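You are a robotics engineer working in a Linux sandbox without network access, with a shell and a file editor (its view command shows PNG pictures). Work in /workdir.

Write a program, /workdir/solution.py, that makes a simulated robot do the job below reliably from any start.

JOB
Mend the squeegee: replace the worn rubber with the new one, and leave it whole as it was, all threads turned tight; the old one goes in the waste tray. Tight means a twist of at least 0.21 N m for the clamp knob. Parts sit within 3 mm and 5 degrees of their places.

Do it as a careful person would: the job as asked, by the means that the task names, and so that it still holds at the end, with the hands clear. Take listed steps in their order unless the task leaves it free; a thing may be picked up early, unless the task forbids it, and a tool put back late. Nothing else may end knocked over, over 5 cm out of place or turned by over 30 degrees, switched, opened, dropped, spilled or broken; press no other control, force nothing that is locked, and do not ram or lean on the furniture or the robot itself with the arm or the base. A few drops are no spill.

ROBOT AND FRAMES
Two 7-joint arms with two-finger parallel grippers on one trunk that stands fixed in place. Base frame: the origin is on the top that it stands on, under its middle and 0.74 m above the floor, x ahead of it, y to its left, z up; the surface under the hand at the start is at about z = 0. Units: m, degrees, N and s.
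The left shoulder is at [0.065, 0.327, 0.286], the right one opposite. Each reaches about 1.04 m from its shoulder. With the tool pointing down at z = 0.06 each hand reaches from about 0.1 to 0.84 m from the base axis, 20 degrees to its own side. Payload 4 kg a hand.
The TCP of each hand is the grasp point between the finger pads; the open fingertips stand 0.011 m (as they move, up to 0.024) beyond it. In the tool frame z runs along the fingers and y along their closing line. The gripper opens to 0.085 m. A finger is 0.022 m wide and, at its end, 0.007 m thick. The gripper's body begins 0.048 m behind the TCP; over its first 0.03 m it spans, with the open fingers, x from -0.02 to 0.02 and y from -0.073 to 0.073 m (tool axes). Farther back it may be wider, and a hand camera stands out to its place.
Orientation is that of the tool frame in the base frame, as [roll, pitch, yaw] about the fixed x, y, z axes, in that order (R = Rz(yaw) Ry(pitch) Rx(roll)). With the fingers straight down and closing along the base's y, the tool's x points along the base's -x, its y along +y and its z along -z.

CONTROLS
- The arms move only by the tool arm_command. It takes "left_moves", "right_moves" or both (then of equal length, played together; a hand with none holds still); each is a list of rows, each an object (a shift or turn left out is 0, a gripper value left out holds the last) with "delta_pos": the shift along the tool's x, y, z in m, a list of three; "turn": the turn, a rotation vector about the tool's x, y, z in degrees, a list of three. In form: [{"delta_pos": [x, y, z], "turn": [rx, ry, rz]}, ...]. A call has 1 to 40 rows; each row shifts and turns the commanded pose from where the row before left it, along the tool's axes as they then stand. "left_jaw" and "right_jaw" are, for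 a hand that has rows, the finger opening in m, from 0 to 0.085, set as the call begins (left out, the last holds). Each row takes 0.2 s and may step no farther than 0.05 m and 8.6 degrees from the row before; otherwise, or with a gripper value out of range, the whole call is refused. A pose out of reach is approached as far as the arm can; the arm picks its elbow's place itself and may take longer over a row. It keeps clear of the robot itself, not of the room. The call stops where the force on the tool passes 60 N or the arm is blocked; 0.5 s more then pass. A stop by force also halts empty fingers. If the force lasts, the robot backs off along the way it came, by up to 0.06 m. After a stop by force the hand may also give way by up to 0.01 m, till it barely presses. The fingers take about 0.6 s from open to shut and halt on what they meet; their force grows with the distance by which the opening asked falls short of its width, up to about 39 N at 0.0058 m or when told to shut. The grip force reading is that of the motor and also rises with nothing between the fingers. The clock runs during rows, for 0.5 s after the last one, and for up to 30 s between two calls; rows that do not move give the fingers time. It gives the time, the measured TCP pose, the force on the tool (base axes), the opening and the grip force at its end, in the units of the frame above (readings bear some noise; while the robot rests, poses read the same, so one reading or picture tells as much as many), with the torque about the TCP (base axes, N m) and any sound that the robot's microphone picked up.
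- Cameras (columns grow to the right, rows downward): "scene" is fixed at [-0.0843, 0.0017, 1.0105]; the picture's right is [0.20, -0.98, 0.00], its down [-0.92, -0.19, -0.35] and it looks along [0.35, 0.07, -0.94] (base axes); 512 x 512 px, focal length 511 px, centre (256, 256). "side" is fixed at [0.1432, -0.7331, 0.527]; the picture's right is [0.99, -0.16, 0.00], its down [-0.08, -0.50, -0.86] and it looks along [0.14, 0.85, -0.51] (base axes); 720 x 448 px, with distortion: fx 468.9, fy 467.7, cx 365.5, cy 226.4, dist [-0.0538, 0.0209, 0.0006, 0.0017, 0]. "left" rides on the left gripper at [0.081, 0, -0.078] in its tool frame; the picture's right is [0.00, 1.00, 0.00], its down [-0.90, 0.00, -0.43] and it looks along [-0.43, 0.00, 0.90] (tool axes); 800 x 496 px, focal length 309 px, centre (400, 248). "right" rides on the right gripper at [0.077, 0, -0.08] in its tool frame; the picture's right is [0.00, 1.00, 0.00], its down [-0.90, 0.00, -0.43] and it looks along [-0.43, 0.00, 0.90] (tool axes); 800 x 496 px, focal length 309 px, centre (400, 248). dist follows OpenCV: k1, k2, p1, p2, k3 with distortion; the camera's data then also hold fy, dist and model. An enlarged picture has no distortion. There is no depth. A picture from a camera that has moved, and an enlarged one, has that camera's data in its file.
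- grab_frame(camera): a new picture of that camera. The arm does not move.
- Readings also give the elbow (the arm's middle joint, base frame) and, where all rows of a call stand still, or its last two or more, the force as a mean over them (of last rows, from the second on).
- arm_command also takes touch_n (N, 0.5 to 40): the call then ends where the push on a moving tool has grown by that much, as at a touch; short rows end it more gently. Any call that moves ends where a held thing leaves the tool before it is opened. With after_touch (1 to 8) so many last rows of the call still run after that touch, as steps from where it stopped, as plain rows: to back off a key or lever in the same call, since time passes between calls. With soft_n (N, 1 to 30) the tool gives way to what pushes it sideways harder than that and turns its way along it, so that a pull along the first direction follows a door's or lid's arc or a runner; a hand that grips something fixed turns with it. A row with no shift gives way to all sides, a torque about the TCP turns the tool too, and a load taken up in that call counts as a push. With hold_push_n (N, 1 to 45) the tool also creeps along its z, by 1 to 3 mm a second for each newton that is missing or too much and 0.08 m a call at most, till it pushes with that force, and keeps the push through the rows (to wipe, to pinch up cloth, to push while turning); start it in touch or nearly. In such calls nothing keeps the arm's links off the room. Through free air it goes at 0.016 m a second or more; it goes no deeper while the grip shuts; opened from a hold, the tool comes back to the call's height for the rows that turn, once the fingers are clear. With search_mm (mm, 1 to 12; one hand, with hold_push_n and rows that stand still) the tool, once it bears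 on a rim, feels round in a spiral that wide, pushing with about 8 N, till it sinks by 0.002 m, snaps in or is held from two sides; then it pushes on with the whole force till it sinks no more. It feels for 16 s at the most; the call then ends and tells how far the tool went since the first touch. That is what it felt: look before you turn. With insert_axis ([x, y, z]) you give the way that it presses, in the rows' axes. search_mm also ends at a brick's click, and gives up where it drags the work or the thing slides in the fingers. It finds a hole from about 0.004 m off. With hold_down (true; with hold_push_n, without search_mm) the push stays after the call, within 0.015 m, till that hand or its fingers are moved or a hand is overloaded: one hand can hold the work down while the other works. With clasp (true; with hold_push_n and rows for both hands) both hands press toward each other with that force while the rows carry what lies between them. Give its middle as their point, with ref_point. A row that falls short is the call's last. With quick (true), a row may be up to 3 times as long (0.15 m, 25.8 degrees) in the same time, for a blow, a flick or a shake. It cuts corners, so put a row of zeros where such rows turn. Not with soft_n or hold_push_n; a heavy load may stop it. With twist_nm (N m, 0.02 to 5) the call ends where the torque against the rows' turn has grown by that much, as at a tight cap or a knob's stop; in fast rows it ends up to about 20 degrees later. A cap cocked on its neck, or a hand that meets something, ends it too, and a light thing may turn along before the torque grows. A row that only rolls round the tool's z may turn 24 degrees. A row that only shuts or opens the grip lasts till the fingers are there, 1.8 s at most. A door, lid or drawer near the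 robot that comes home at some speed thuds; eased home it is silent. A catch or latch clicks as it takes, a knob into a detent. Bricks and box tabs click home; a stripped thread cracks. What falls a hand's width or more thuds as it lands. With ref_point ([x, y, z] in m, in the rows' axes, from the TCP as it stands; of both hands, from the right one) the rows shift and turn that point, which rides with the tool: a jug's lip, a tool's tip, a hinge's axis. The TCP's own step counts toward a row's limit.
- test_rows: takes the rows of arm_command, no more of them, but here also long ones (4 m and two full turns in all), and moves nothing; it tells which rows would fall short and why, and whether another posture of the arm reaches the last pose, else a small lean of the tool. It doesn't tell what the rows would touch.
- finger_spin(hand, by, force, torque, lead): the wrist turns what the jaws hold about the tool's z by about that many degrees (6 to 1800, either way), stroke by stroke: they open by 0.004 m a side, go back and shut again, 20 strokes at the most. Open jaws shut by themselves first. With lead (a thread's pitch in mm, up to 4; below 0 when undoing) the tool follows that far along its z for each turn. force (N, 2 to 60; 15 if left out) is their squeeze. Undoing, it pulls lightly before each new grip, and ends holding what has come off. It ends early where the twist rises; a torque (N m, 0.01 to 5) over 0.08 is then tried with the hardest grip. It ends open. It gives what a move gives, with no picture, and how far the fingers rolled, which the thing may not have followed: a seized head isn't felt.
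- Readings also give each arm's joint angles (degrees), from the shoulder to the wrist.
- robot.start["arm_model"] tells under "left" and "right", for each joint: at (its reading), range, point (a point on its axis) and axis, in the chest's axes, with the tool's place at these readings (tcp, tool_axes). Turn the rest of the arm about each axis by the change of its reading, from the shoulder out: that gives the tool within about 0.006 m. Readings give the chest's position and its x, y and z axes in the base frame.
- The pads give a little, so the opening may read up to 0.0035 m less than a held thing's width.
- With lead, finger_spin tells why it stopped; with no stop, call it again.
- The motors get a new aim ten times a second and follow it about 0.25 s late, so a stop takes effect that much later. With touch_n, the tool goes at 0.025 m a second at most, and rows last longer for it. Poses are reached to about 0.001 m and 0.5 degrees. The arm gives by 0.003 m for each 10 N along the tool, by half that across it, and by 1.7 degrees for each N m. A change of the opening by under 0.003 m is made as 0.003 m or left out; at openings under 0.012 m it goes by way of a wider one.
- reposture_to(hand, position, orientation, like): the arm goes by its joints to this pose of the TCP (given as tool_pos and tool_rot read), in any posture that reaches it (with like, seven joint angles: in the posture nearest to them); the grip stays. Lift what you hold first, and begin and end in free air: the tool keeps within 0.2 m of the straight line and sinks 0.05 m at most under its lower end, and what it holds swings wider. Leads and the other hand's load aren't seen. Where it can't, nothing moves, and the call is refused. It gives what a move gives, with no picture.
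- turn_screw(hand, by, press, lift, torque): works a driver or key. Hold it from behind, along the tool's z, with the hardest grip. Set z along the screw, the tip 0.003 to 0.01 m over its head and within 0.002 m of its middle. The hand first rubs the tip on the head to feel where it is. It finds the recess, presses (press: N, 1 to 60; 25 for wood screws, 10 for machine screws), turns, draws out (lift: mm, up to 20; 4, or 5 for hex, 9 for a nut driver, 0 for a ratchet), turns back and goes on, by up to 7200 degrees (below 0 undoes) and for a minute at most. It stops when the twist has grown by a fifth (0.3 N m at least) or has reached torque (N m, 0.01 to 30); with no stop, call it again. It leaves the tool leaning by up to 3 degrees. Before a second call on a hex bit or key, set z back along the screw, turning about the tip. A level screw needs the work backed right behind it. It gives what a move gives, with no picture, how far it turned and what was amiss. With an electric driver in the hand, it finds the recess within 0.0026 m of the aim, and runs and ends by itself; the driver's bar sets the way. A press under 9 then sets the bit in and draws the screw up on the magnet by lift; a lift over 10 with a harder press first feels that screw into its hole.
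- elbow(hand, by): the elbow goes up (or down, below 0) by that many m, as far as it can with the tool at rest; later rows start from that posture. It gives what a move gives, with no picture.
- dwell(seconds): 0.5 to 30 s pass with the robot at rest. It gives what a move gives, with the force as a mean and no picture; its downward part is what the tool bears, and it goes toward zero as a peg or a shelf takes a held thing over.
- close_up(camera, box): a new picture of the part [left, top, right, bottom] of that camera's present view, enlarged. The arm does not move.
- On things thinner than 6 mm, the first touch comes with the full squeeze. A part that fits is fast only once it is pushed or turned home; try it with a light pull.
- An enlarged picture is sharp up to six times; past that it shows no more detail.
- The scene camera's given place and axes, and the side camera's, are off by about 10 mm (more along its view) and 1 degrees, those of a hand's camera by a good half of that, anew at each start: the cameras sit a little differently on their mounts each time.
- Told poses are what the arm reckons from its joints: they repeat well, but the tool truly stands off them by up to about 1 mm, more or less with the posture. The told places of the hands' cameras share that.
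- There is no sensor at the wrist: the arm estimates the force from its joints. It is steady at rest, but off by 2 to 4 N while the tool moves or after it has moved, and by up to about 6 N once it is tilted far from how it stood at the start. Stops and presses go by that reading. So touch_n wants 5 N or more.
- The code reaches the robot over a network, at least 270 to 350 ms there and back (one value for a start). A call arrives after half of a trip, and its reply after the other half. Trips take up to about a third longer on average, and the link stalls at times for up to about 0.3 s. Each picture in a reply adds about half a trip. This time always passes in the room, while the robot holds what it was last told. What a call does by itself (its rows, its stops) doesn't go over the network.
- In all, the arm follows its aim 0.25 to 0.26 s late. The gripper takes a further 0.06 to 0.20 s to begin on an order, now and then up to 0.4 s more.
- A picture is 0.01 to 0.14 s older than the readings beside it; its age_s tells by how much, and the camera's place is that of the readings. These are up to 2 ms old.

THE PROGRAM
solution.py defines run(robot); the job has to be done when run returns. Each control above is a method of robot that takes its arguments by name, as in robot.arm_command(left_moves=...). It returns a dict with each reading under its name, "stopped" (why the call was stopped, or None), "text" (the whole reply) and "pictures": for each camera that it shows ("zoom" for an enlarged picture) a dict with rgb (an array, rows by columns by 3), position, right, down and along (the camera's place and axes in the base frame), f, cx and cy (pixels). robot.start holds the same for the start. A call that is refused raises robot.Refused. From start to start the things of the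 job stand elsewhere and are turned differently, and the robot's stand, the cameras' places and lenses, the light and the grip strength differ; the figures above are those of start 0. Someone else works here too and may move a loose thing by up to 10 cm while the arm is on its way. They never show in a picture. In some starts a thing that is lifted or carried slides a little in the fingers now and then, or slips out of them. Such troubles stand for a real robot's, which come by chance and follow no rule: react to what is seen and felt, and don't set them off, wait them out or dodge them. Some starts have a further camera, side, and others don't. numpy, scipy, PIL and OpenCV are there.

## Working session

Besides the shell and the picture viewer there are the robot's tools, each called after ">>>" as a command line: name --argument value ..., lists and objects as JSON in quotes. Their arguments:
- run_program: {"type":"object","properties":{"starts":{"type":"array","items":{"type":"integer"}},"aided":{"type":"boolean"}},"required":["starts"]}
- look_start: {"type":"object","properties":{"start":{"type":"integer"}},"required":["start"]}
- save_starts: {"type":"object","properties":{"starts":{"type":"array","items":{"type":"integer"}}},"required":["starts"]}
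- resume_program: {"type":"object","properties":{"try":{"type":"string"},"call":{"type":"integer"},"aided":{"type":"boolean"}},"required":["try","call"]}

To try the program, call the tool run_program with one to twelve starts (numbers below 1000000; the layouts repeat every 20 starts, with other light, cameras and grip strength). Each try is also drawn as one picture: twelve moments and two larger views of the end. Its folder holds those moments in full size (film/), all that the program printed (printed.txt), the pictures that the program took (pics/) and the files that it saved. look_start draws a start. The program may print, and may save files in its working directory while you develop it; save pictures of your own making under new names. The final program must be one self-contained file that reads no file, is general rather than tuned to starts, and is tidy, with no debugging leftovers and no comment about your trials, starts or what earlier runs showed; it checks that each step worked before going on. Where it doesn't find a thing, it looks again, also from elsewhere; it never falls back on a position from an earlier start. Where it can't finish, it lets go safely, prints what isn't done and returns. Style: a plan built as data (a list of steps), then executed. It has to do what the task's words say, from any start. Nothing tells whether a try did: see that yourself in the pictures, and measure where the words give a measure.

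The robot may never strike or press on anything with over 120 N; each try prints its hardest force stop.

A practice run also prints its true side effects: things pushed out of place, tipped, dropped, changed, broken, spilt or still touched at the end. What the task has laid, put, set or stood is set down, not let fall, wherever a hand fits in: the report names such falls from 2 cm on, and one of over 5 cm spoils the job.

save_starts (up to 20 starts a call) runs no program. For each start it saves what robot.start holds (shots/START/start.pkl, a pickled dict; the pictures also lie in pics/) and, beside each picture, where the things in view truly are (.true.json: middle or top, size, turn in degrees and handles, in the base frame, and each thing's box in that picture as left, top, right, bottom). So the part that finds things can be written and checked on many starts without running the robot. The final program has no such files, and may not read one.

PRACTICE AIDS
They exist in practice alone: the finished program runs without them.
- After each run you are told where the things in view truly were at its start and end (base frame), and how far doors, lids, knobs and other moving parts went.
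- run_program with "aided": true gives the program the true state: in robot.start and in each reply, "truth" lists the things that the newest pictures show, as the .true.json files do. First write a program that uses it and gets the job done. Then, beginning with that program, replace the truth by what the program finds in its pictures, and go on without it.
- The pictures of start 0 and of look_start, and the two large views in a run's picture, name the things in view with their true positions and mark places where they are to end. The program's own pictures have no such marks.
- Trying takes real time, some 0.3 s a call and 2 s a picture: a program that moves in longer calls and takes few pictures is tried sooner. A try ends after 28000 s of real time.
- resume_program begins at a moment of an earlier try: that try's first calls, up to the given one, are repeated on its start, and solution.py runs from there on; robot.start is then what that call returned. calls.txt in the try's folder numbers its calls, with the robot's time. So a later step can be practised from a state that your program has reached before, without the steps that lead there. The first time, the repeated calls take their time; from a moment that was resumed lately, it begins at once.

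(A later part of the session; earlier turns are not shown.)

>>> run_program --starts '[7,16,0,10]' --aided true

```text
start 7: the program ran to its end; ended at 108 s after 64 calls; force stops 0; side effects: none; picture: runs/034_start7/film.png
truly, at the start (base frame, m): new rubber middle [0.357, -0.089, 0.019], turned 10.0 degrees; clamp bar middle [0.59, 0.014, 0.04], turned 0.0 degrees; clamp knob middle [0.524, 0.028, 0.045], turned 0.0 degrees; clamp knob middle [0.656, 0.028, 0.045], turned 0.0 degrees; worn rubber middle [0.59, -0.01, 0.025], turned 0.0 degrees; waste top [0.864, -0.089, 0.004], turned -23.0 degrees; squeegee leaflet middle [0.516, 0.273, 0.133], turned -11.0 degrees; squeegee holder middle [0.59, 0.02, 0.032], turned 0.0 degrees; ribbed rest middle [0.357, -0.089, 0.007], turned 10.0 degrees
truly, at the end (base frame, m): new rubber middle [0.357, -0.089, 0.019], turned 10.0 degrees; clamp bar middle [0.59, 0.014, 0.04], turned 0.0 degrees; clamp knob middle [0.524, 0.028, 0.045], turned 0.0 degrees; clamp knob middle [0.656, 0.028, 0.045], turned 0.0 degrees; worn rubber middle [0.59, -0.01, 0.025], turned 0.0 degrees; waste top [0.864, -0.089, 0.004], turned -23.0 degrees; squeegee leaflet middle [0.516, 0.273, 0.133], turned -11.0 degrees
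[36 s, step 1]    find the squeegee True Place(p=array([0.6, 0. , 0. ]), yaw=np.float64(-0.40566253662109375), pitch=0.0, roll=0.0)
[70 s, step 2]    calibrate the hands' cameras True Place(p=array([0.6, 0. , 0. ]), yaw=np.float64(0.057354598292718106), pitch=0.0, roll=0.0)
[96 s, step 3]    find the new rubber and the waste tray True Place(p=array([0.6, 0. , 0. ]), yaw=np.float64(0.057354598292718106), pitch=0.0, roll=0.0)
[96 s, step 3]    new rubber at [358.5 -88.1  24. ] ypr 10.4 0.0 0.0 ERR [ 1.5  0.9 -0. ] 0.4 tilt 0 waste tray at [864.8 -89.1  30. ] ypr -22.6 0.0 0.0 ERR [ 0.8 -0.1  0. ] 0.4 tilt 0
real 86 robot 107.3

start 16: the program ran to its end; ended at 152 s after 93 calls; force stops 0; side effects: none; picture: runs/034_start16/film.png
truly, at the start (base frame, m): new rubber middle [0.183, 0.34, 0.019], turned -92.0 degrees; clamp bar middle [0.264, 0.06, 0.04], turned -90.0 degrees; clamp knob middle [0.278, 0.126, 0.045], turned -90.0 degrees; clamp knob middle [0.278, -0.006, 0.045], turned -90.0 degrees; worn rubber middle [0.24, 0.06, 0.025], turned -90.0 degrees; waste top [0.317, -0.245, 0.004], turned -122.0 degrees; squeegee leaflet middle [0.576, -0.048, 0.133], turned -89.0 degrees; waste tray middle [0.317, -0.245, 0.015], turned -122.0 degrees; squeegee holder middle [0.27, 0.06, 0.032], turned -90.0 degrees; ribbed rest middle [0.183, 0.34, 0.007], turned -92.0 degrees; carton middle [0.62, -0.4, 0.04], turned -85.0 degrees
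truly, at the end (base frame, m): new rubber middle [0.183, 0.34, 0.019], turned -92.0 degrees; clamp bar middle [0.264, 0.06, 0.04], turned -90.0 degrees; clamp knob middle [0.278, 0.126, 0.045], turned -90.0 degrees; clamp knob middle [0.278, -0.006, 0.045], turned -90.0 degrees; worn rubber middle [0.24, 0.06, 0.025], turned -90.0 degrees; waste top [0.317, -0.245, 0.004], turned -122.0 degrees
[41 s, step 1]    find the squeegee True Place(p=array([0.3, 0.1, 0. ]), yaw=np.float64(-89.37047749757767), pitch=0.0, roll=0.0)
[122 s, step 2]    calibrate the hands' cameras True Place(p=array([0.3, 0.1, 0. ]), yaw=np.float64(-90.08279108505663), pitch=0.0, roll=0.0)
[142 s, step 3]    find the new rubber and the waste tray True Place(p=array([0.3, 0.1, 0. ]), yaw=np.float64(-90.08279108505663), pitch=0.0, roll=0.0)
[142 s, step 3]    new rubber at [182.5 338.9  24. ] ypr -91.7 0.0 0.0 ERR [-0.5 -1.1 -0. ] 0.3 tilt 0 waste tray at [ 316.9 -245.9   30. ] ypr -121.4 0.0 0.0 ERR [-0.1 -0.9  0. ] 0.6 tilt 0
real 121 robot 151.4

start 0: the program ran to its end; ended at 148 s after 92 calls; force stops 0; side effects: none; picture: runs/034_start0/film.png
truly, at the start (base frame, m): new rubber middle [0.199, 0.39, 0.019], turned -66.0 degrees; clamp bar middle [0.314, 0.11, 0.04], turned -90.0 degrees; clamp knob middle [0.328, 0.176, 0.045], turned -90.0 degrees; clamp knob middle [0.328, 0.044, 0.045], turned -90.0 degrees; worn rubber middle [0.29, 0.11, 0.025], turned -90.0 degrees; waste top [0.233, -0.19, 0.004], turned -80.0 degrees; squeegee holder middle [0.32, 0.11, 0.032], turned -90.0 degrees; squeegee leaflet middle [0.567, 0.121, 0.133], turned -71.0 degrees; waste tray middle [0.233, -0.19, 0.015], turned -80.0 degrees; ribbed rest middle [0.199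, 0.39, 0.007], turned -66.0 degrees
truly, at the end (base frame, m): new rubber middle [0.199, 0.39, 0.019], turned -66.0 degrees; clamp bar middle [0.314, 0.11, 0.04], turned -90.0 degrees; clamp knob middle [0.328, 0.176, 0.045], turned -90.0 degrees; clamp knob middle [0.328, 0.044, 0.045], turned -90.0 degrees; worn rubber middle [0.29, 0.11, 0.025], turned -90.0 degrees; waste top [0.233, -0.19, 0.004], turned -80.0 degrees; ribbed rest middle [0.199, 0.39, 0.007], turned -66.0 degrees
[41 s, step 1]    find the squeegee True Place(p=array([0.3, 0.1, 0. ]), yaw=np.float64(-89.61453914642334), pitch=0.0, roll=0.0)
[118 s, step 2]    calibrate the hands' cameras True Place(p=array([0.3, 0.1, 0. ]), yaw=np.float64(-89.93761825880775), pitch=0.0, roll=0.0)
[138 s, step 3]    find the new rubber and the waste tray True Place(p=array([0.3, 0.1, 0. ]), yaw=np.float64(-89.93761825880775), pitch=0.0, roll=0.0)
[138 s, step 3]    new rubber at [199.  388.8  24. ] ypr -66.0 0.0 0.0 ERR [-0.  -1.2 -0. ] -0.0 tilt 0 waste tray at [ 232.9 -191.    30. ] ypr -79.8 0.0 0.0 ERR [-0.1 -1.   0. ] 0.2 tilt 0
real 122 robot 148.3

start 10: the program ran to its end; ended at 179 s after 103 calls; force stops 0; side effects: none; picture: runs/034_start10/film.png
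truly, at the start (base frame, m): new rubber middle [0.303, 0.29, 0.019], turned -82.0 degrees; clamp bar middle [0.314, 0.01, 0.04], turned -90.0 degrees; clamp knob middle [0.328, 0.076, 0.045], turned -90.0 degrees; clamp knob middle [0.328, -0.056, 0.045], turned -90.0 degrees; worn rubber middle [0.29, 0.01, 0.025], turned -90.0 degrees; waste top [0.208, -0.304, 0.004], turned -91.0 degrees; squeegee leaflet middle [0.619, -0.055, 0.133], turned -90.0 degrees; ribbed rest middle [0.303, 0.29, 0.007], turned -82.0 degrees; squeegee holder middle [0.32, 0.01, 0.032], turned -90.0 degrees; carton middle [0.67, -0.45, 0.04], turned -85.0 degrees; waste tray middle [0.208, -0.304, 0.015], turned -91.0 degrees
truly, at the end (base frame, m): new rubber middle [0.303, 0.29, 0.019], turned -82.0 degrees; clamp bar middle [0.314, 0.01, 0.04], turned -90.0 degrees; clamp knob middle [0.328, 0.076, 0.045], turned -90.0 degrees; clamp knob middle [0.328, -0.056, 0.045], turned -90.0 degrees; worn rubber middle [0.29, 0.01, 0.025], turned -90.0 degrees; waste top [0.208, -0.304, 0.004], turned -91.0 degrees
[40 s, step 1]    find the squeegee True Place(p=array([0.3, 0. , 0. ]), yaw=np.float64(-90.07486724853516), pitch=0.0, roll=0.0)
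[120 s, step 2]    calibrate the hands' cameras True Place(p=array([0.3, 0. , 0. ]), yaw=np.float64(-90.36708929913786), pitch=0.0, roll=0.0)
[164 s, step 3]    find the new rubber and the waste tray True Place(p=array([0.3, 0. , 0. ]), yaw=np.float64(-90.36708929913786), pitch=0.0, roll=0.0)
[164 s, step 3]    new rubber at [304.5 290.1  24. ] ypr -81.2 0.0 0.0 ERR [ 1.5  0.1 -0. ] 0.8 tilt 0 waste tray at [ 207.9 -303.6   30. ] ypr -91.3 0.0 0.0 ERR [-0.1  0.4  0. ] -0.3 tilt 0
real 140 robot 179.2
```

```bash
cd /workdir && cat build.sh && ./build.sh && wc -l solution.py && cat src/a_parts.py src/b_vision.py
```

```text
#!/bin/bash
# build.sh [dev [state-file|-] [test-file]]
cd /workdir; cat src/a_parts.py src/b_vision.py src/c_motion.py src/d_job.py src/e_steps.py > solution.py
[ "$1" = dev ] && cat dev/harness.py >> solution.py
[ -n "$2" ] && [ "$2" != - ] && echo "_RESUME = '$(base64 -w0 $2)'" >> solution.py
[ -n "$3" ] && cat $3 >> solution.py
python3 -m py_compile solution.py && wc -l solution.py
1588 solution.py
1588 solution.py
"""Mend the squeegee: take it apart, swap the rubber and clamp it together again.

Lengths are in metres and angles in degrees, in the robot's base frame. The squeegee's own
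frame has x along it and y from the rubber towards the holder's back wall.
"""
from collections import namedtuple
from functools import lru_cache
from itertools import islice, product

import cv2
import numpy as np
from scipy.ndimage import gaussian_filter1d
from scipy.optimize import least_squares, minimize
from scipy.spatial import ConvexHull
from scipy.spatial.transform import Rotation

# ------------------------------------------------------------------------------------ the things

# A flat, oblong thing. Its colour is a range of log(red / green) and of log(blue / green), its
# tint is the mix of channels in which it stands out, and its fray is the width of a ragged edge.
Slab = namedtuple("Slab", "name length width thickness colour tint fray", defaults=(None, None, 0.0))

NEW_RUBBER = Slab("new rubber", 0.2, 0.05, 0.01, ((-9, -0.42), (-9, -0.2)), (-0.5, 1, -0.5))
WORN_RUBBER = Slab("worn rubber", 0.2, 0.05, 0.01, ((-0.42, 0.03), (-9, -0.33)), (-0.5, 1, -0.5), 0.007)
BAR = Slab("clamp bar", 0.1995, 0.0565, 0.005, ((0.85, 9), (-9, 0.03)), (1, -1, 0))
TRAY = Slab("waste tray", 0.2588, 0.1292, 0.03, ((0.65, 9), (-0.1, 9)), (1, -1, 0))
FIXTURE = Slab("fixture", 0.3, 0.115, 0.02, ((-9, -0.06), (0.16, 9)))
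KNOB = Slab("knob", 0.032, 0.032, 0.021, ((-0.25, 0.25), (-0.3, 0.25)))
REST = Slab("rest", 0.17, 0.07, 0.014)
BLOCK = Slab("block on the bar", 0.045, 0.016, 0.016)
BRASS = (0.03, 0.6), (-9, -0.58)

# How a part is gripped: its width there, the opening on the way in, how far the fingertips go
# below its top and how far off its middle they take it. A slab's first grip is its usual one;
# the others get it out of a tight place.
Grip = namedtuple("Grip", "width opening depth aside")

KNOB_GRIP = Grip(0.031, 0.046, 0.0125, 0.0)
BAR_GRIPS = Grip(0.014, 0.04, -0.002, 0.008), Grip(0.0565, 0.072, 0.0042, 0.078)
RUBBER_GRIPS = [Grip(0.048, 0.066, depth, aside) for depth, aside in (
    (0.009, 0.008), (0.009, -0.035), (0.008, 0.06), (0.008, -0.06), (0.005, 0.085), (0.005, -0.085))]

STUD_X, STUD_Y, STUD_TOP, STUD_RADIUS, STUD_TIP_RADIUS = 0.066, 0.008, 0.049, 0.003, 0.00205
FIXTURE_Y = -0.011
SLOT_Y, SLOT_TOP = -0.0303, 0.03
BAR_Y, BAR_TOP = -0.006, 0.0345
KNOB_TOP, KNOB_LOOSE_TOP, KNOB_HEAD, RING_RADIUS = 0.055, 0.0615, 0.012, 0.00445
THREAD_PITCH, THREAD_ANGLE, TIGHT_NM = 0.001, 2160, 0.21
TRAY_FLOOR, TRAY_WALL = 0.004, 0.003

# The fixture with the bare holder as boxes: x, y, top, length and width.
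FIXTURE_BOXES = ((0, FIXTURE_Y, 0.031, FIXTURE.length, FIXTURE.width), (0, FIXTURE_Y, 0.01, 0.35, 0.03),
                 (0, 0.03, 0.04, 0.2, 0.01), (-STUD_X, STUD_Y, STUD_TOP, 0.004, 0.004),
                 (STUD_X, STUD_Y, STUD_TOP, 0.004, 0.004))

# A knob's head, hub and ring as cylinders: radius, top, bottom and whether it is of brass.
KNOB_CYLINDERS = (0.015, 0, -0.013, False), (0.007, -0.013, -0.021, True), (RING_RADIUS, 0.0002, 0, True)

UP = np.array([0.0, 0.0, 1.0])


class Trouble(Exception):
    """A step did not work."""


class OutOfReach(Trouble):
    """Neither arm can make a move."""


def unit(angle):
    return np.array([np.cos(np.radians(angle)), np.sin(np.radians(angle)), 0.0])


def heading(vector):
    return np.degrees(np.arctan2(vector[1], vector[0]))


def wrap(angle, period=360):
    return (angle + period / 2) % period - period / 2


def at(point, z):
    return np.array([point[0], point[1], z])


def apart(a, b):
    """The level distance between two points."""
    return np.hypot(a[0] - b[0], a[1] - b[1])


@lru_cache(maxsize=4096)
def rotation(yaw, pitch, roll):
    return Rotation.from_euler("ZXY", [yaw, roll, pitch], degrees=True).as_matrix()


class Place(namedtuple("Place", "p yaw pitch roll", defaults=(0.0, 0.0))):
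    """A point, a heading and the slopes along and across that heading.

    For a thing, the point is the middle of its top and x runs along it. For a tool, the point is
    the TCP, x is the way its camera looks and z runs up the fingers. The yaw is not wrapped, so
    it also tells how far the wrist is wound.
    """

    @classmethod
    def of(cls, p, axes, near_yaw):
        yaw, roll, pitch = Rotation.from_matrix(axes).as_euler("ZXY", degrees=True)
        return cls(p, near_yaw + wrap(yaw - near_yaw), pitch, roll)

    @property
    def axes(self):
        return rotation(self.yaw, self.pitch, self.roll)

    @property
    def slope(self):
        return np.degrees(np.arccos(np.clip(self.axes[2, 2], -1, 1)))

    def point(self, x, y, z=0.0):
        return self.p + self.axes @ [x, y, z]

    def points(self, local):
        return self.p + local @ self.axes.T

    def local(self, points):
        return (points - self.p) @ self.axes

    def carrying(self, inner):
        """The place of something that is given in this frame."""
        return Place.of(self.point(*inner.p), self.axes @ inner.axes, self.yaw + inner.yaw)

    def inverse(self):
        return Place.of(-self.p @ self.axes, self.axes.T, -self.yaw)

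    def headed(self, yaw):
        """The same oblong, described from the end whose heading is nearest to this one."""
        halves = round((yaw - self.yaw) / 180)
        sign = -1 if halves % 2 else 1
        return Place(self.p, self.yaw + 180 * halves, sign * self.pitch, sign * self.roll)

    def shifted(self, shift):
        return self._replace(p=self.p + shift)

    def backed(self, distance):
        return self._replace(p=self.point(0, 0, distance))

    def turned(self, angle):
        return self._replace(yaw=self.yaw + angle)

    def raised(self, z):
        return self._replace(p=at(self.p, max(self.p[2], z)))

    def angle_to(self, other):
        return np.linalg.norm(np.subtract(self[1:], other[1:]))

    def near(self, other, distance, angle):
        return np.linalg.norm(self.p - other.p) < distance and self.angle_to(other) < angle

    def way_to(self, other, step, turn):
        """Places on the straight way to another, no farther apart than a step and a turn."""
        count = int(max(np.linalg.norm(other.p - self.p) / step, self.angle_to(other) / turn)) + 1
        return [Place(*[old + (new - old) * index / count for old, new in zip(self, other)])
                for index in range(1, count + 1)]


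class Box(namedtuple("Box", "place length width")):
    """An oblong block that reaches from the bench up to its place."""

    @property
    def corners(self):
        return self.place.points(np.array(list(product((-0.5, 0.5), (-0.5, 0.5), (0,)))) * [self.length, self.width, 0])

    def gap(self, points):
        """How far points lie beside it."""
        beyond = np.abs(self.place.local(points)[..., :2]) - [self.length / 2, self.width / 2]
        return np.linalg.norm(np.maximum(beyond, 0), axis=-1)


def headroom(points, boxes, margin):
    """How high points are over the bench and over the boxes that come within a margin of them."""
    return points[..., 2] - np.max([(box.gap(points) < margin) * box.place.p[2] for box in boxes], axis=0)

# ---------------------------------------------------------------------------------------- seeing

# How freely a fit may depart from its guess in x, y, z, yaw, pitch and roll.
LEVEL = np.array([1, 1, 2e-6, 1e3, 2e-3, 2e-3])
HELD = np.array([1, 1, 0.02, 1e3, 10, 2e-3])
FREE = np.array([1, 1, 0.02, 1e3, 10, 10])


def fingertip(opening):
    """How far the fingertips stand beyond the TCP."""
    return np.sqrt(0.057 ** 2 - (opening / 2 - 0.006) ** 2) - 0.033


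class View:
    """A picture with its camera; for a hand's camera also the tool's pose and opening."""

    def __init__(self, picture, correction=np.zeros(6)):
        self.rgb = picture["rgb"].astype(np.float32)
        self.focal = picture["f"]
        self.centre = np.array([picture["cx"], picture["cy"]]) - 0.5
        told = np.array([picture["right"], picture["down"], picture["along"]]).T
        self.told = Rotation.from_matrix(told).as_matrix(), np.array(picture["position"])
        self.tool = None
        self.correct(correction)

    def correct(self, correction):
        """Turn and shift the camera on its mount."""
        axes, eye = self.told
        self.axes = axes @ Rotation.from_rotvec(correction[:3]).as_matrix()
        self.eye = eye + axes @ correction[3:]

    def pixel(self, points):
        seen = (points - self.eye) @ self.axes
        return self.centre + self.focal * seen[..., :2] / np.maximum(seen[..., 2:], 1e-3)

    def ray(self, pixels):
        slope = (pixels - self.centre) / self.focal
        return np.concatenate([slope, np.ones_like(slope[..., :1])], -1) @ self.axes.T

    def on_level(self, pixels, z):
        ray = self.ray(pixels)
        return self.eye + ray * (z - self.eye[2]) / np.minimum(ray[..., 2:], -0.05)

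    def relevel(self, points, z):
        """Where the lines of sight to these points meet another level."""
        return self.on_level(self.pixel(points), z)

    def sample(self, points):
        pixels = self.pixel(points).astype(np.float32)
        return cv2.remap(self.rgb, pixels[..., 0], pixels[..., 1], cv2.INTER_LINEAR)

    def shows(self, points):
        """Which points lie in the picture and not behind the fingers."""
        pixels = self.pixel(points)
        shown = np.all((pixels > 2) & (pixels < np.array(self.rgb.shape[1::-1]) - 3), axis=-1)
        if self.tool:
            pose, opening = self.tool
            eye, points = pose.local(self.eye), pose.local(points)
            for face in np.linspace(-0.013, 0.013, 7):
                share = (face - eye[0]) / np.maximum(points[..., 0] - eye[0], 1e-6)
                _, y, z = np.moveaxis(eye + share[..., None] * (points - eye), -1, 0)
                solid = ((np.abs(y) > opening / 2 - 0.002) | (z > 0.044)) & (np.abs(y) < 0.08)
                shown &= ~((share < 1.02) & solid & (z > -fingertip(opening) - 0.004))
        return shown

    def mask(self, colour):
        return has_colour(cv2.GaussianBlur(self.rgb, (0, 0), 0.8), colour)


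def has_colour(rgb, colour):
    logs = np.log(rgb + 4)
    (red_low, red_high), (blue_low, blue_high) = colour
    red, blue = logs[..., 0] - logs[..., 1], logs[..., 2] - logs[..., 1]
    return (red > red_low) & (red < red_high) & (blue > blue_low) & (blue < blue_high)


def lattice(place, half_length, half_width, spacing):
    x = np.arange(-half_length, half_length + spacing / 2, spacing)
    y = np.arange(-half_width, half_width + spacing / 2, spacing)
    return place.points(np.stack(np.broadcast_arrays(x[None, :], y[:, None], 0.0), axis=-1))


def edge_offsets(view, points, normals, reach, tint):
    """Where along each normal the tint falls most steeply, and how steeply."""
    steps = np.linspace(-1, 1, 41) * np.reshape(reach, (-1, 1))
    profile = view.sample(points[:, None] + normals[:, None] * steps[..., None]) @ np.array(tint, float)
    fall = -gaussian_filter1d(np.maximum(profile, 0), 2.0, axis=1, order=1, mode="nearest")
    peak = fall.argmax(axis=1)[:, None]
    weight = np.maximum(fall - 0.5 * fall.max(axis=1, keepdims=True), 0) * (np.abs(np.arange(41) - peak) <= 6)
    return (weight * steps).sum(axis=1) / (weight.sum(axis=1) + 1e-9), fall.max(axis=1)


def blobs(view, slab, level, join=0.004):
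    """Patches of a slab's colour as (place, length, width), supposing that they lie at this level."""
    size = 2 * int(join * view.focal / (view.eye[2] - level) / 2) + 1
    mask = cv2.morphologyEx(view.mask(slab.colour).astype(np.uint8), cv2.MORPH_OPEN, np.ones((2, 2), np.uint8))
    mask = cv2.morphologyEx(mask, cv2.MORPH_CLOSE, np.ones((size, size), np.uint8))
    found = []
    for contour in cv2.findContours(mask, cv2.RETR_EXTERNAL, cv2.CHAIN_APPROX_NONE)[0]:
        if len(contour) < 30:
            continue
        outline = view.on_level(contour[:, 0] - 0.5, level)[:, :2].astype(np.float32)
        middle, sides, angle = cv2.minAreaRect(outline)
        if min(sides) > 0.015 and max(sides) > 0.04:
            found.append((Place(at(middle, level), angle + 90 * (sides[1] > sides[0])), max(sides), min(sides)))
    return found


def slab_outline(slab):
    """Points round a slab's top, their normals and their sides: front, one end, back, other end."""
    along, across = np.linspace(-0.46, 0.46, 40) * slab.length, np.linspace(-0.36, 0.36, 16) * slab.width
    outline, normals, sides = [], [], []
    for sign, y in ((-1, slab.fray - slab.width / 2), (1, slab.width / 2)):
        outline += [(x, y, 0) for x in along] + [(sign * slab.length / 2, y, 0) for y in across]
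        normals += [(0, sign, 0)] * len(along) + [(sign, 0, 0)] * len(across)
        sides += [1 + sign] * len(along) + [2 + sign] * len(across)
    return np.array(outline), np.array(normals, float), np.array(sides)


def fit_slab(views, slab, guess, leeway):
    """Fit the outline of a slab's top to some views; None unless the outline is really there."""
    outline, normals, sides = slab_outline(slab)
    frayed = (sides == 0) & (slab.fray > 0)
    start, place = np.hstack(guess), guess

    for reach in (0.012, 0.005, 0.002):
        points, outward = place.points(outline), normals @ place.axes.T
        shown, used, eyes, rays = np.zeros(4), [], [], []
        for view in views:
            offsets, steepness = edge_offsets(view, points, outward, np.maximum(reach, 0.8 * slab.fray * frayed), slab.tint)
            visible = view.shows(points)
            clear = np.flatnonzero(visible & (steepness > 0.3))
            shown += np.bincount(sides[visible], minlength=4)
            used += list(clear)
            eyes += [view.eye] * len(clear)
            rays += list(view.ray(view.pixel(points + outward * offsets[:, None]))[clear])
        if len(used) < 25:
            return None
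        used, eyes, rays = np.array(used), np.array(eyes), np.array(rays)

        def misses(values):
            trial = Place(values[:3], *values[3:])
            starts, ways = trial.local(eyes), rays @ trial.axes
            hits = starts - ways * (starts[:, 2:] / ways[:, 2:])
            return ((hits - outline[used]) * normals[used]).sum(axis=1) * np.where(frayed[used], 0.12, 1)

        fit = least_squares(lambda values: np.r_[misses(values), (values - start) / leeway * 2e-4] * 8 / reach,
                            np.hstack(place), loss="cauchy", x_scale=[1e-3] * 3 + [0.5] * 3, max_nfev=40)
        place = Place(fit.x[:3], *fit.x[3:])

    good = np.abs(misses(fit.x)) < max(0.0006, 0.7 * np.linalg.norm(place.p - views[0].eye) / views[0].focal)
    counts = np.bincount(sides[used][good], minlength=4)
    whole = min(counts[0], counts[2]) >= 8 and max(counts[1], counts[3]) >= 7 and np.all(counts >= 0.4 * shown - 2)
    return place if whole and counts.sum() > 0.62 * shown.sum() else None


def rough_slabs(view, slab, level):
    """Patches of about a slab's size, of which a part may be hidden."""
    return [place for place, length, width in blobs(view, slab, level)
            if 0.55 < length / slab.length < 1.35 and 0.6 < width / slab.width < 1.45]


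def find_slab(view, slab, last):
    """A slab near where it last was, however it lies now; or None."""
    guesses, level = [last], last.p[2]
    for rough, length, _ in sorted(blobs(view, slab, level), key=lambda blob: apart(blob[0].p, last.p)):
        rough, height = rough.headed(last.yaw), view.eye[2] - (view.eye[2] - level) * slab.length / length
        if -0.01 < height < 0.09:
            guesses.append(Place(view.relevel(rough.p, height), rough.yaw))
        guesses += [Place(rough.point(end * (slab.length - length) / 2, 0), rough.yaw) for end in (-1, 1)]
    for roll, guess in product((0,) if slab is TRAY else (0, -30, 30), guesses):
        place = fit_slab([view], slab, guess._replace(roll=guess.roll + roll), LEVEL if slab is TRAY else FREE)
        if place and -0.005 < place.p[2] < 0.08 and place.slope < 50 and apart(place.p, last.p) < 0.15:
            return place
    return None


def bar_heading(view, bar):
    """The bar's place, headed the other way if a hole shows that is not on the side of its y."""
    dips = []
    for side in (1, -1):
        spots = np.array([[bar.point(end * x, side * (STUD_Y - BAR_Y)) for x in (STUD_X, 0.085)] for end in (-1, 1)])
        redness = view.sample(spots) @ np.array(BAR.tint, float)
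        dips.append(((1 - redness[:, 0] / np.maximum(redness[:, 1], 1)) * view.shows(spots).all(axis=1)).max())
    return bar.headed(bar.yaw + 180) if dips[1] > dips[0] + 0.3 else bar


def fit_circle(view, centre, radius, reach, tint):
    """The middle and radius of a bright disc, and the part of its rim that was seen."""
    normals = np.array([unit(angle) for angle in np.arange(0, 360, 7.5)])
    for _ in range(2):
        offsets, steepness = edge_offsets(view, centre + normals * radius, normals, reach, tint)
        fit = least_squares(lambda v: (normals[:, :2] @ v[:2] + v[2] - offsets) / 1e-4, np.zeros(3),
                            loss="cauchy", x_scale=1e-3)
        centre = centre + at(fit.x, 0)
    return centre, radius + fit.x[2], np.mean((np.abs(fit.fun) < 3) & (steepness > 0.3))


def annulus(inner, outer, spacing):
    half = int(outer / spacing) + 1
    radii = np.hypot(*np.mgrid[-half:half + 1, -half:half + 1]) * spacing
    kernel = ((radii >= inner) & (radii < outer)).astype(np.float32)
    return kernel / kernel.sum()


def find_rings(view, near, reach):
    """The brass rings of upright knobs whose tops are about level with a point, the clearest first."""
    spacing = 0.0004 if reach < 0.06 else 0.0007
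    points = lattice(Place(near, 0), reach + 0.012, reach + 0.012, spacing)
    rgb = view.sample(points)
    brass = rgb[..., :2].min(axis=-1) - rgb[..., 2]
    ring, head = annulus(0.0032, 0.0044, spacing), annulus(0.0062, 0.0108, spacing)
    score = cv2.filter2D(brass, -1, ring) - 2 * cv2.filter2D(np.abs(brass), -1, head)
    score[cv2.filter2D(rgb[..., 0], -1, ring) < 1.4 * cv2.filter2D(rgb[..., 0], -1, head)] = 0
    found = []
    while score.max() > 5 and len(found) < 4:
        peak = points[np.unravel_index(score.argmax(), score.shape)]
        score[np.linalg.norm(points - peak, axis=-1) < 0.015] = 0
        centre, radius, seen = fit_circle(view, peak, RING_RADIUS, 0.0014, (0.6, 0.4, 0))
        if seen > 0.6 and abs(radius - RING_RADIUS) < 0.0007:
            found.append(centre)
    return found


def knob_colours(view, points, head=None):
    """How much the points of a lattice look like a knob's dark head, and like its brass.

    If it is told which of them lie on the head, its shadow can be told from it as well.
    """
    rgb = cv2.GaussianBlur(view.sample(points), (0, 0), 0.6)
    grey, brass = has_colour(rgb, KNOB.colour), has_colour(rgb, BRASS)
    brightness, limit = rgb.max(axis=-1), np.median(view.rgb[::8, ::8].max(axis=-1)) / 2
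    if head is not None and np.any(head & grey & (brightness < limit)):
        limit = min(limit, 1.1 * np.percentile(brightness[head & grey & (brightness < limit)], 85))
    return np.stack([np.clip(3 - 2 * brightness / limit, 0, 1) * grey, brass]) * view.shows(points)


def find_lumps(views, near, reach, levels):
    """Patches of a knob's colours and size, at whichever level the views agree best, the clearest first."""
    spacing, scores = 0.001, []
    inside, outside = annulus(0, 0.013, spacing), annulus(0.02, 0.026, spacing)
    points = np.array([lattice(Place(at(near, z), 0), reach + 0.025, reach + 0.025, spacing) for z in levels])
    for plane in points:
        dark, brass = np.mean([knob_colours(view, plane) for view in views], axis=0)
        head = cv2.filter2D(dark, -1, inside)
        scores.append(head + np.minimum(cv2.filter2D(brass, -1, inside), head) - cv2.filter2D(dark, -1, outside))
    scores, found = np.array(scores) * (apart(points.T, near).T < reach), []
    while scores.max() > 0.58:
        found.append(points[np.unravel_index(scores.argmax(), scores.shape)])
        scores[apart(views[0].relevel(points, found[-1][2]).T, found[-1]).T < 0.026] = 0
    return found


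def draw_knob(place, eye, rays):
    """Which lines of sight meet the dark of a knob, and which its brass."""
    start, ways = place.local(eye), rays @ place.axes
    square = (ways[:, :2] ** 2).sum(axis=1)
    middle = -ways[:, :2] @ start[:2] / square
    nearest, colours = np.full(len(rays), np.inf), np.zeros((2, len(rays)))
    for radius, top, bottom, brass in KNOB_CYLINDERS:
        half = np.sqrt(np.maximum(middle ** 2 - (start[:2] @ start[:2] - radius ** 2) / square, 0))
        faces = (np.array([[top], [bottom]]) - start[2]) / ways[:, 2]
        enter = np.maximum(middle - half, faces.min(axis=0))
        hit = enter < np.minimum(np.minimum(middle + half, faces.max(axis=0)), nearest)
        nearest[hit], colours[:, hit] = enter[hit], [[not brass], [brass]]
    return colours


def fit_knob(views, middle):
    """The place of a knob whose head is near a point: of the ways it can lie, the one that looks most like it.

    However it lies, some of its brass shows; without that the answer is None.
    """
    points = lattice(Place(middle, 0), 0.028, 0.028, 0.0007)
    head = np.linalg.norm(points - middle, axis=-1) < 0.011
    sights = [(view.eye, (points - view.eye)[view.shows(points)]) for view in views]
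    seen = np.hstack([knob_colours(view, points, head)[:, view.shows(points)] for view in views])
    if seen[1].sum() < 20:
        return None

    def lying(values, pitch):
        return Place(middle + values[:3] * 0.004, values[3] * 20, pitch).backed(KNOB_HEAD / 2)

    def mismatch(values, pitch):
        drawn = np.hstack([draw_knob(lying(values, pitch), *sight) for sight in sights])
        match = 2 * ((drawn * seen).sum(axis=1) @ [1, 3]) / ((drawn + seen).sum(axis=1) @ [1, 3])
        return 0.002 * values[:3] @ values[:3] - match - 0.015 * (pitch == 0)

    fits = []
    for pitch in (0, 42, 90, 120, 180):
        for yaw in range(0, 360 if pitch % 180 else 1, 60):
            start = np.array([0, 0, 0, yaw / 20])
            options = {"initial_simplex": start + np.eye(5, 4), "xatol": 0.05, "fatol": 0.002}
            fits.append((minimize(mismatch, start, (pitch,), "Nelder-Mead", options=options), pitch))
    fit, pitch = min(fits, key=lambda each: each[0].fun)
    return lying(fit.x, pitch)


def crossing(views, points):
    """Where the lines of sight of two views to their points meet, and by how much they miss."""
    first, second = [point - view.eye for view, point in zip(views, points)]
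    lengths = np.linalg.lstsq(np.c_[first, -second], views[1].eye - views[0].eye, rcond=None)[0]
    one, other = views[0].eye + first * lengths[0], views[1].eye + second * lengths[1]
    return (one + other) / 2, np.linalg.norm(one - other)


def find_knobs(views, near, reach):
    """The knobs near a point that two views agree on; an upright one is placed by its ring if that shows."""
    lumps = find_lumps(views, near, reach, (0.015, 0.03, 0.045, 0.058))
    found = [place for place in (fit_knob(views, lump) for lump in lumps) if place]
    levels = (near[2], KNOB.thickness, 0.045, KNOB_LOOSE_TOP)
    for rings in product(*[[ring for z in levels for ring in find_rings(view, at(near, z), reach)] for view in views]):
        top, miss = crossing(views, rings)
        tumbled = any(place.pitch and np.linalg.norm(place.point(0, 0, -KNOB.thickness / 2) - top) < 0.018 for place in found)
        if miss < 0.0015 and 0.015 < top[2] < 0.08 and not tumbled:
            found = [place for place in found if apart(place.p, top) > 0.015] + [Place(top, 0.0)]
    return found


def find_stud(view, near, reach=0.003):
    """The bright tip of a stud, or None."""
    spacing = 0.0002
    points = lattice(Place(near, 0), reach + 0.004, reach + 0.004, spacing)
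    grey = view.sample(points)[..., 1]
    rim = annulus(STUD_TIP_RADIUS + 0.0001, STUD_TIP_RADIUS + 0.0008, spacing)
    tip = cv2.filter2D(grey, -1, annulus(0, STUD_TIP_RADIUS - 0.0003, spacing))
    rows, columns = np.indices(rim.shape) - len(rim) // 2
    quarters = [rim * (np.cos(np.arctan2(rows, columns) - angle) > 0.7) for angle in np.arange(8) * np.pi / 4]
    contrast = np.array([tip - cv2.filter2D(grey, -1, quarter / quarter.sum()) for quarter in quarters])
    score = (0.2 * contrast.mean(axis=0) + contrast.min(axis=0)) * (np.linalg.norm(points - near, axis=-1) < reach)
    if score.max() < 3:
        return None
    peak = points[np.unravel_index(score.argmax(), score.shape)]
    centre, radius, seen = fit_circle(view, peak, STUD_TIP_RADIUS, 0.0008, (0, 1, 0))
    return centre if seen > 0.6 and abs(radius - STUD_TIP_RADIUS) < 0.0005 else None


def find_stud_over_bar(view, near):
    """The end of a stud against the red of the bar, or None."""
    spacing = 0.0002
    points = lattice(Place(near, 0), 0.008, 0.008, spacing)
    red = has_colour(view.sample(points), BAR.colour).astype(np.float32)
    rim, end = annulus(STUD_RADIUS, STUD_RADIUS + 0.0005, spacing), annulus(0, STUD_RADIUS, spacing)
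    score = (cv2.filter2D(red, -1, rim) - 4 * cv2.filter2D(red, -1, end)) * (np.linalg.norm(points - near, axis=-1) < 0.004)
    return points[np.unravel_index(score.argmax(), score.shape)] if score.max() > 0.35 else None


def holder_from(ends):
    """The squeegee's frame, from the two knobs or studs in the order of its x."""
    yaw = heading(ends[1] - ends[0])
    return Place(at((ends[0] + ends[1]) / 2 - STUD_Y * unit(yaw + 90), 0), yaw)


def find_fixture(view):
    """The squeegee's frame, roughly: a blue oblong round a red bar, the rubber at its front."""
    for place, length, width in blobs(view, FIXTURE, FIXTURE.thickness, join=0.012):
        if not (0.22 < length < 0.33 and 0.085 < width < 0.145):
            continue
        for bar, bar_length, _ in blobs(view, BAR._replace(colour=((0.85, 9), (-9, 9))), BAR_TOP):
            if apart(bar.p, place.p) < 0.04 and 0.17 < bar_length < 0.23:
                points = lattice(bar, 0.09, 0.05, 0.002)
                worn = has_colour(view.sample(points), WORN_RUBBER.colour)
                if worn.sum() > 20:
                    yaw = bar.yaw + 180 * (bar.local(points[worn])[:, 1].mean() > 0)
                    return Place(at(bar.p - BAR_Y * unit(yaw + 90), 0), wrap(yaw))
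    return None


def solve_mount(sightings, knobs):
    """The correction of a camera's mount that makes all its sightings of the two knobs agree."""
    def misses(values):
        errors = []
        for view, index, pixel in sightings:
            view.correct(values[:6])
            errors += list(view.on_level(pixel, KNOB_TOP)[:2] - values[6:].reshape(2, 2)[index])
        return np.r_[np.array(errors) / 0.0004, values[:3] / 0.007, values[3:6] / [0.005, 0.005, 0.008]]

    fit = least_squares(misses, np.r_[np.zeros(6), knobs[0][:2], knobs[1][:2]], x_scale=1e-3)
    return fit.x[:6], [at(xy, KNOB_TOP) for xy in fit.x[6:].reshape(2, 2)], np.abs(fit.fun[:-6]).max() * 0.0004
```

```bash
cd /workdir && cat src/c_motion.py
```

```text
# ---------------------------------------------------------------------------------------- moving

SHOULDER, WRIST_LENGTH = np.array([0.065, 0.327, 0.286]), 0.3095
PERCH_RADIUS, PERCH_Z, TRAVEL_Z = 0.33, 0.36, 0.11
POSTURE = 5, 0, 90, 0, 85, 60  # the joints after the first, at a perch
STROKE = 120
STILL = {"delta_pos": [0.0, 0.0, 0.0]}
FLIP = np.diag([-1.0, 1.0, -1.0])  # between the robot's tool axes and those of a Place

# Outer points of the hand's camera, the gripper's body and the wrist.
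GRIPPER = np.array([(x, side * y, z) for side in (-1, 1) for x, y, z in (
    (-0.1, 0.025, 0.06), (-0.02, 0.073, 0.048), (0.02, 0.073, 0.048), (0.038, 0.02, 0.085),
    (0.045, 0.03, 0.2), (0.045, 0.03, 0.35))])
WRIST_AXIS = np.array([(0, 0, z) for z in (0.1, 0.2, 0.3)])

# The foot of the scene camera's pole, between the arms.
STAND = Box(Place(0.11 * UP, 0), 0.146, 0.056), Box(Place(0.11 * UP, 0), 0.09, 0.09)


def finger_corners(grip, opening):
    """The outer corners of the fingertips, in the tool's frame."""
    half = opening / 2 + 0.007
    return np.array(list(product((-0.011, 0.011), (-half, half), (-fingertip(grip.width),))))


class Hand:
    """One arm with its gripper and camera. Every move starts from the measured pose."""

    def __init__(self, robot, name):
        self.robot, self.name = robot, name
        self.side = 1 if name == "left" else -1
        self.shoulder = SHOULDER * [1, self.side, 1]
        self.pose = Place(None, 360.0 * self.side * (robot.start[f"{name}_joint angles"][6] < 0))
        self.correction, self.offset = np.zeros(6), np.zeros(3)
        self.perched = False
        self.idle_twists = [0.0]
        self.read(robot.start)
        view = View(robot.start["pictures"][name])
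        self.lens = view.focal, np.array(view.rgb.shape[1::-1])
        self.mount = self.pose.local(view.eye), self.pose.axes.T @ view.axes

    def read(self, reply):
        """Note the readings of a reply; returns why its call was stopped, if it was."""
        axes = Rotation.from_euler("xyz", reply[f"{self.name}_tool_rot"], degrees=True).as_matrix()
        self.pose = Place.of(reply[f"{self.name}_tool_pos"] - self.offset, axes @ FLIP, self.pose.yaw)
        self.opening = reply[f"{self.name}_grip_width"]
        self.joints = np.array(reply[f"{self.name}_joint angles"])
        self.twist = reply[f"{self.name}_ft_torque"][2]
        return reply.get("stopped")

    def look(self, around=None, margin=0.03):
        """A view from this hand's camera, enlarged round some points if they are given."""
        self.read(self.robot.dwell(seconds=0.5))
        if around is None:
            picture = self.robot.grab_frame(camera=self.name)["pictures"][self.name]
        else:
            picture = self.robot.close_up(camera=self.name, box=self.box(around, margin))["pictures"]["zoom"]
        # The camera is placed by the arm's reading at rest, so that what it sees is what the hand meets.
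        view = View({**picture, "position": self.pose.point(*self.mount[0])}, self.correction)
        view.tool = self.pose, self.opening
        return view

    def box(self, points, margin):
        """The part of the picture that holds these points and a margin round them."""
        focal, size = self.lens
        seen = (self.pose.local(np.atleast_2d(points)) - self.mount[0]) @ self.mount[1]
        seen = Rotation.from_rotvec(-self.correction[:3]).apply(seen - self.correction[3:])
        depth = np.maximum(seen[:, 2:], 0.05)
        pixels = np.clip(size / 2 + focal * seen[:, :2] / depth, 42, size - 42)
        border = np.maximum(focal * margin / depth, 42)
        corners = np.r_[np.maximum((pixels - border).min(axis=0), 0), np.minimum((pixels + border).max(axis=0), size)]
        return [int(value) for value in corners]

    def bearing(self, point):
        return heading(point - self.shoulder)

    def strain(self, pose):
        """How awkward a pose is for this arm; infinite where it is out of reach or too near an arm's column."""
        wrist = pose.point(0, 0, WRIST_LENGTH)
        stretch = np.linalg.norm(wrist - self.shoulder)
        wind = self.side * (pose.yaw - self.bearing(wrist)) - 180
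        if not (0.245 < stretch < 0.73 and -190 < wind < 160):
            return np.inf
        body, other = pose.points(GRIPPER).T, self.shoulder * [1, -1, 1]
        room = min(apart(body, self.shoulder).min() - 0.05, apart(body, other).min() - 0.06,
                   apart(pose.points(WRIST_AXIS).T, other).min() - 0.12)
        if room < 0:
            return np.inf
        return ((max(0.3 - stretch, stretch - 0.68, 0) / 0.02) ** 2 + (max(-135 - wind, wind - 80, 0) / 25) ** 2
                + (max(0.035 - room, 0) / 0.015) ** 2)

    def perch(self, bearing):
        """A pose high over everything, on a circle round the shoulder."""
        return Place(at(self.shoulder + PERCH_RADIUS * unit(bearing), PERCH_Z), bearing + self.side * 120)

    def arc(self, first, last):
        return [self.perch(bearing) for bearing in np.linspace(first, last, int(abs(last - first) / 40) + 2)]

    def route(self, goal):
        """The poses on the way to a goal: up, across and down."""
        if self.perched:
            return self.arc(self.bearing(self.pose.p), self.bearing(goal.p)) + [goal.raised(TRAVEL_Z), goal]
        if goal._replace(p=at(goal.p, self.pose.p[2])).near(self.pose, 0.008, 8):
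            return [goal]
        return [self.pose.raised(TRAVEL_Z), goal.raised(TRAVEL_Z), goal]

    def rows(self, poses, step, turn=7.5):
        way = [self.pose]
        for pose in poses:
            way += way[-1].way_to(pose, step, turn)
        return [{"delta_pos": (FLIP @ old.local(new.p)).tolist(),
                 "turn": (FLIP @ Rotation.from_matrix(old.axes.T @ new.axes).as_rotvec(degrees=True)).tolist()}
                for old, new in zip(way, way[1:])]

    def can_reach(self, goal, *further):
        """Whether the arm can travel to a goal, and from there straight on through further poses."""
        poses = [self.pose, *self.route(goal), *further]
        poses = [pose for last, pose in zip(poses, poses[1:]) if not pose.near(last, 0.002, 1)]
        try:
            reply = self.robot.test_rows(**{f"{self.name}_moves": self.rows(poses, 1.0, 90) or [STILL]})
        except self.robot.Refused:
            return False
        return "fall short" not in reply["text"]

    def play(self, rows, jaw=None, **options):
        """Run rows; returns why they were stopped, if they were."""
        options[f"{self.name}_moves"] = rows
        if jaw is not None:
            options[f"{self.name}_jaw"] = jaw
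        stopped = self.read(self.robot.arm_command(**options))
        if stopped and "left the tool" in stopped:
            self.opening = 0.0
            raise Trouble("what the hand held has slipped out")
        return stopped

    def play_through(self, rows, jaw=None):
        """Run rows that nothing should stop, in calls that turn by less than half a turn."""
        for first in range(0, len(rows), 22):
            stopped = self.play(rows[first:first + 22], None if first else jaw)
            if stopped:
                raise Trouble(stopped)

    def move(self, *poses, step=0.04, rests=1, jaw=None):
        self.play_through(self.rows(poses, step) + [STILL] * rests, jaw)
        if not self.pose.near(poses[-1], 0.015, 5):
            raise Trouble(f"the {self.name} hand fell short of its goal")

    def settle(self, pose):
        """Move to a pose as exactly as the arm can."""
        for _ in range(2):
            if not self.pose.near(pose, 0.0005, 0.4):
                self.move(pose, step=0.02, rests=3)

    def travel(self, goal, jaw=None):
        poses, self.perched = self.route(goal), False
        for pose in poses:
            if not self.pose.near(pose, 0.004, 1):
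                self.move(pose, jaw=jaw)
        if jaw is not None and abs(self.opening - jaw) > 0.003:
            self.set_jaw(jaw)

    def straighten(self):
        """From high over the bench, take the nearest perch with the elbow up and the wrist unwound."""
        bearing = self.bearing(self.pose.p)
        pose = self.perch(bearing)
        reply = self.robot.reposture_to(hand=self.name, position=pose.p.tolist(), like=[-self.side * bearing, *POSTURE],
                                        orientation=[180, 0, wrap(pose.yaw + 180)])
        self.pose, self.perched = pose, True
        self.read(reply)

    def glide(self, poses):
        """Pass through poses in free air, as far as the arm can."""
        for pose in poses:
            if not self.pose.near(pose, 0.01, 3):
                self.play_through(self.rows([pose], 0.045) + [STILL])

    def retire(self, bearing):
        """Go up and out of the way, and straighten the arm if it has got twisted."""
        if not self.perched:
            self.glide([self.pose.raised(TRAVEL_Z), self.perch(self.bearing(self.pose.p))])
            if self.pose.p[2] > 0.25 and np.abs(self.joints[3:] - POSTURE[2:]).max() > 35:
                self.straighten()
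        self.glide(self.arc(self.bearing(self.pose.p), bearing))
        self.perched = True

    def lower(self, pose, force, step):
        """Go down to a pose till something bears; returns the distance that is left."""
        left = np.linalg.norm(self.pose.p - pose.p)
        for _ in range(4):
            self.play(self.rows([pose], step)[:40], touch_n=force)
            before, left = left, np.linalg.norm(self.pose.p - pose.p)
            if left < 0.006 or before - left < 0.001:
                break
        return left

    def set_jaw(self, opening):
        self.play([STILL], opening)

    def roll(self, angle, jaw=None, rise=0.0):
        """Turn about the tool's axis; a positive angle undoes a thread."""
        count = int(abs(angle) / 24.001) + 1
        rows = [{"delta_pos": [0.0, 0.0, -rise / count], "turn": [0.0, 0.0, -angle / count]}] * count
        self.play_through([STILL] * (jaw is not None) + rows, jaw)

    def stroke(self, angle):
        """Shut on a knob, turn it along its thread, open and go back; returns the twist that was felt."""
        self.roll(angle, 0.0, THREAD_PITCH * angle / 360)
        twist, width = self.twist, self.opening
        self.roll(-angle, KNOB_GRIP.opening - 0.004)
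        if abs(width - KNOB_GRIP.width) > 0.005:
            raise Trouble("the fingers missed the knob")
        return twist
```

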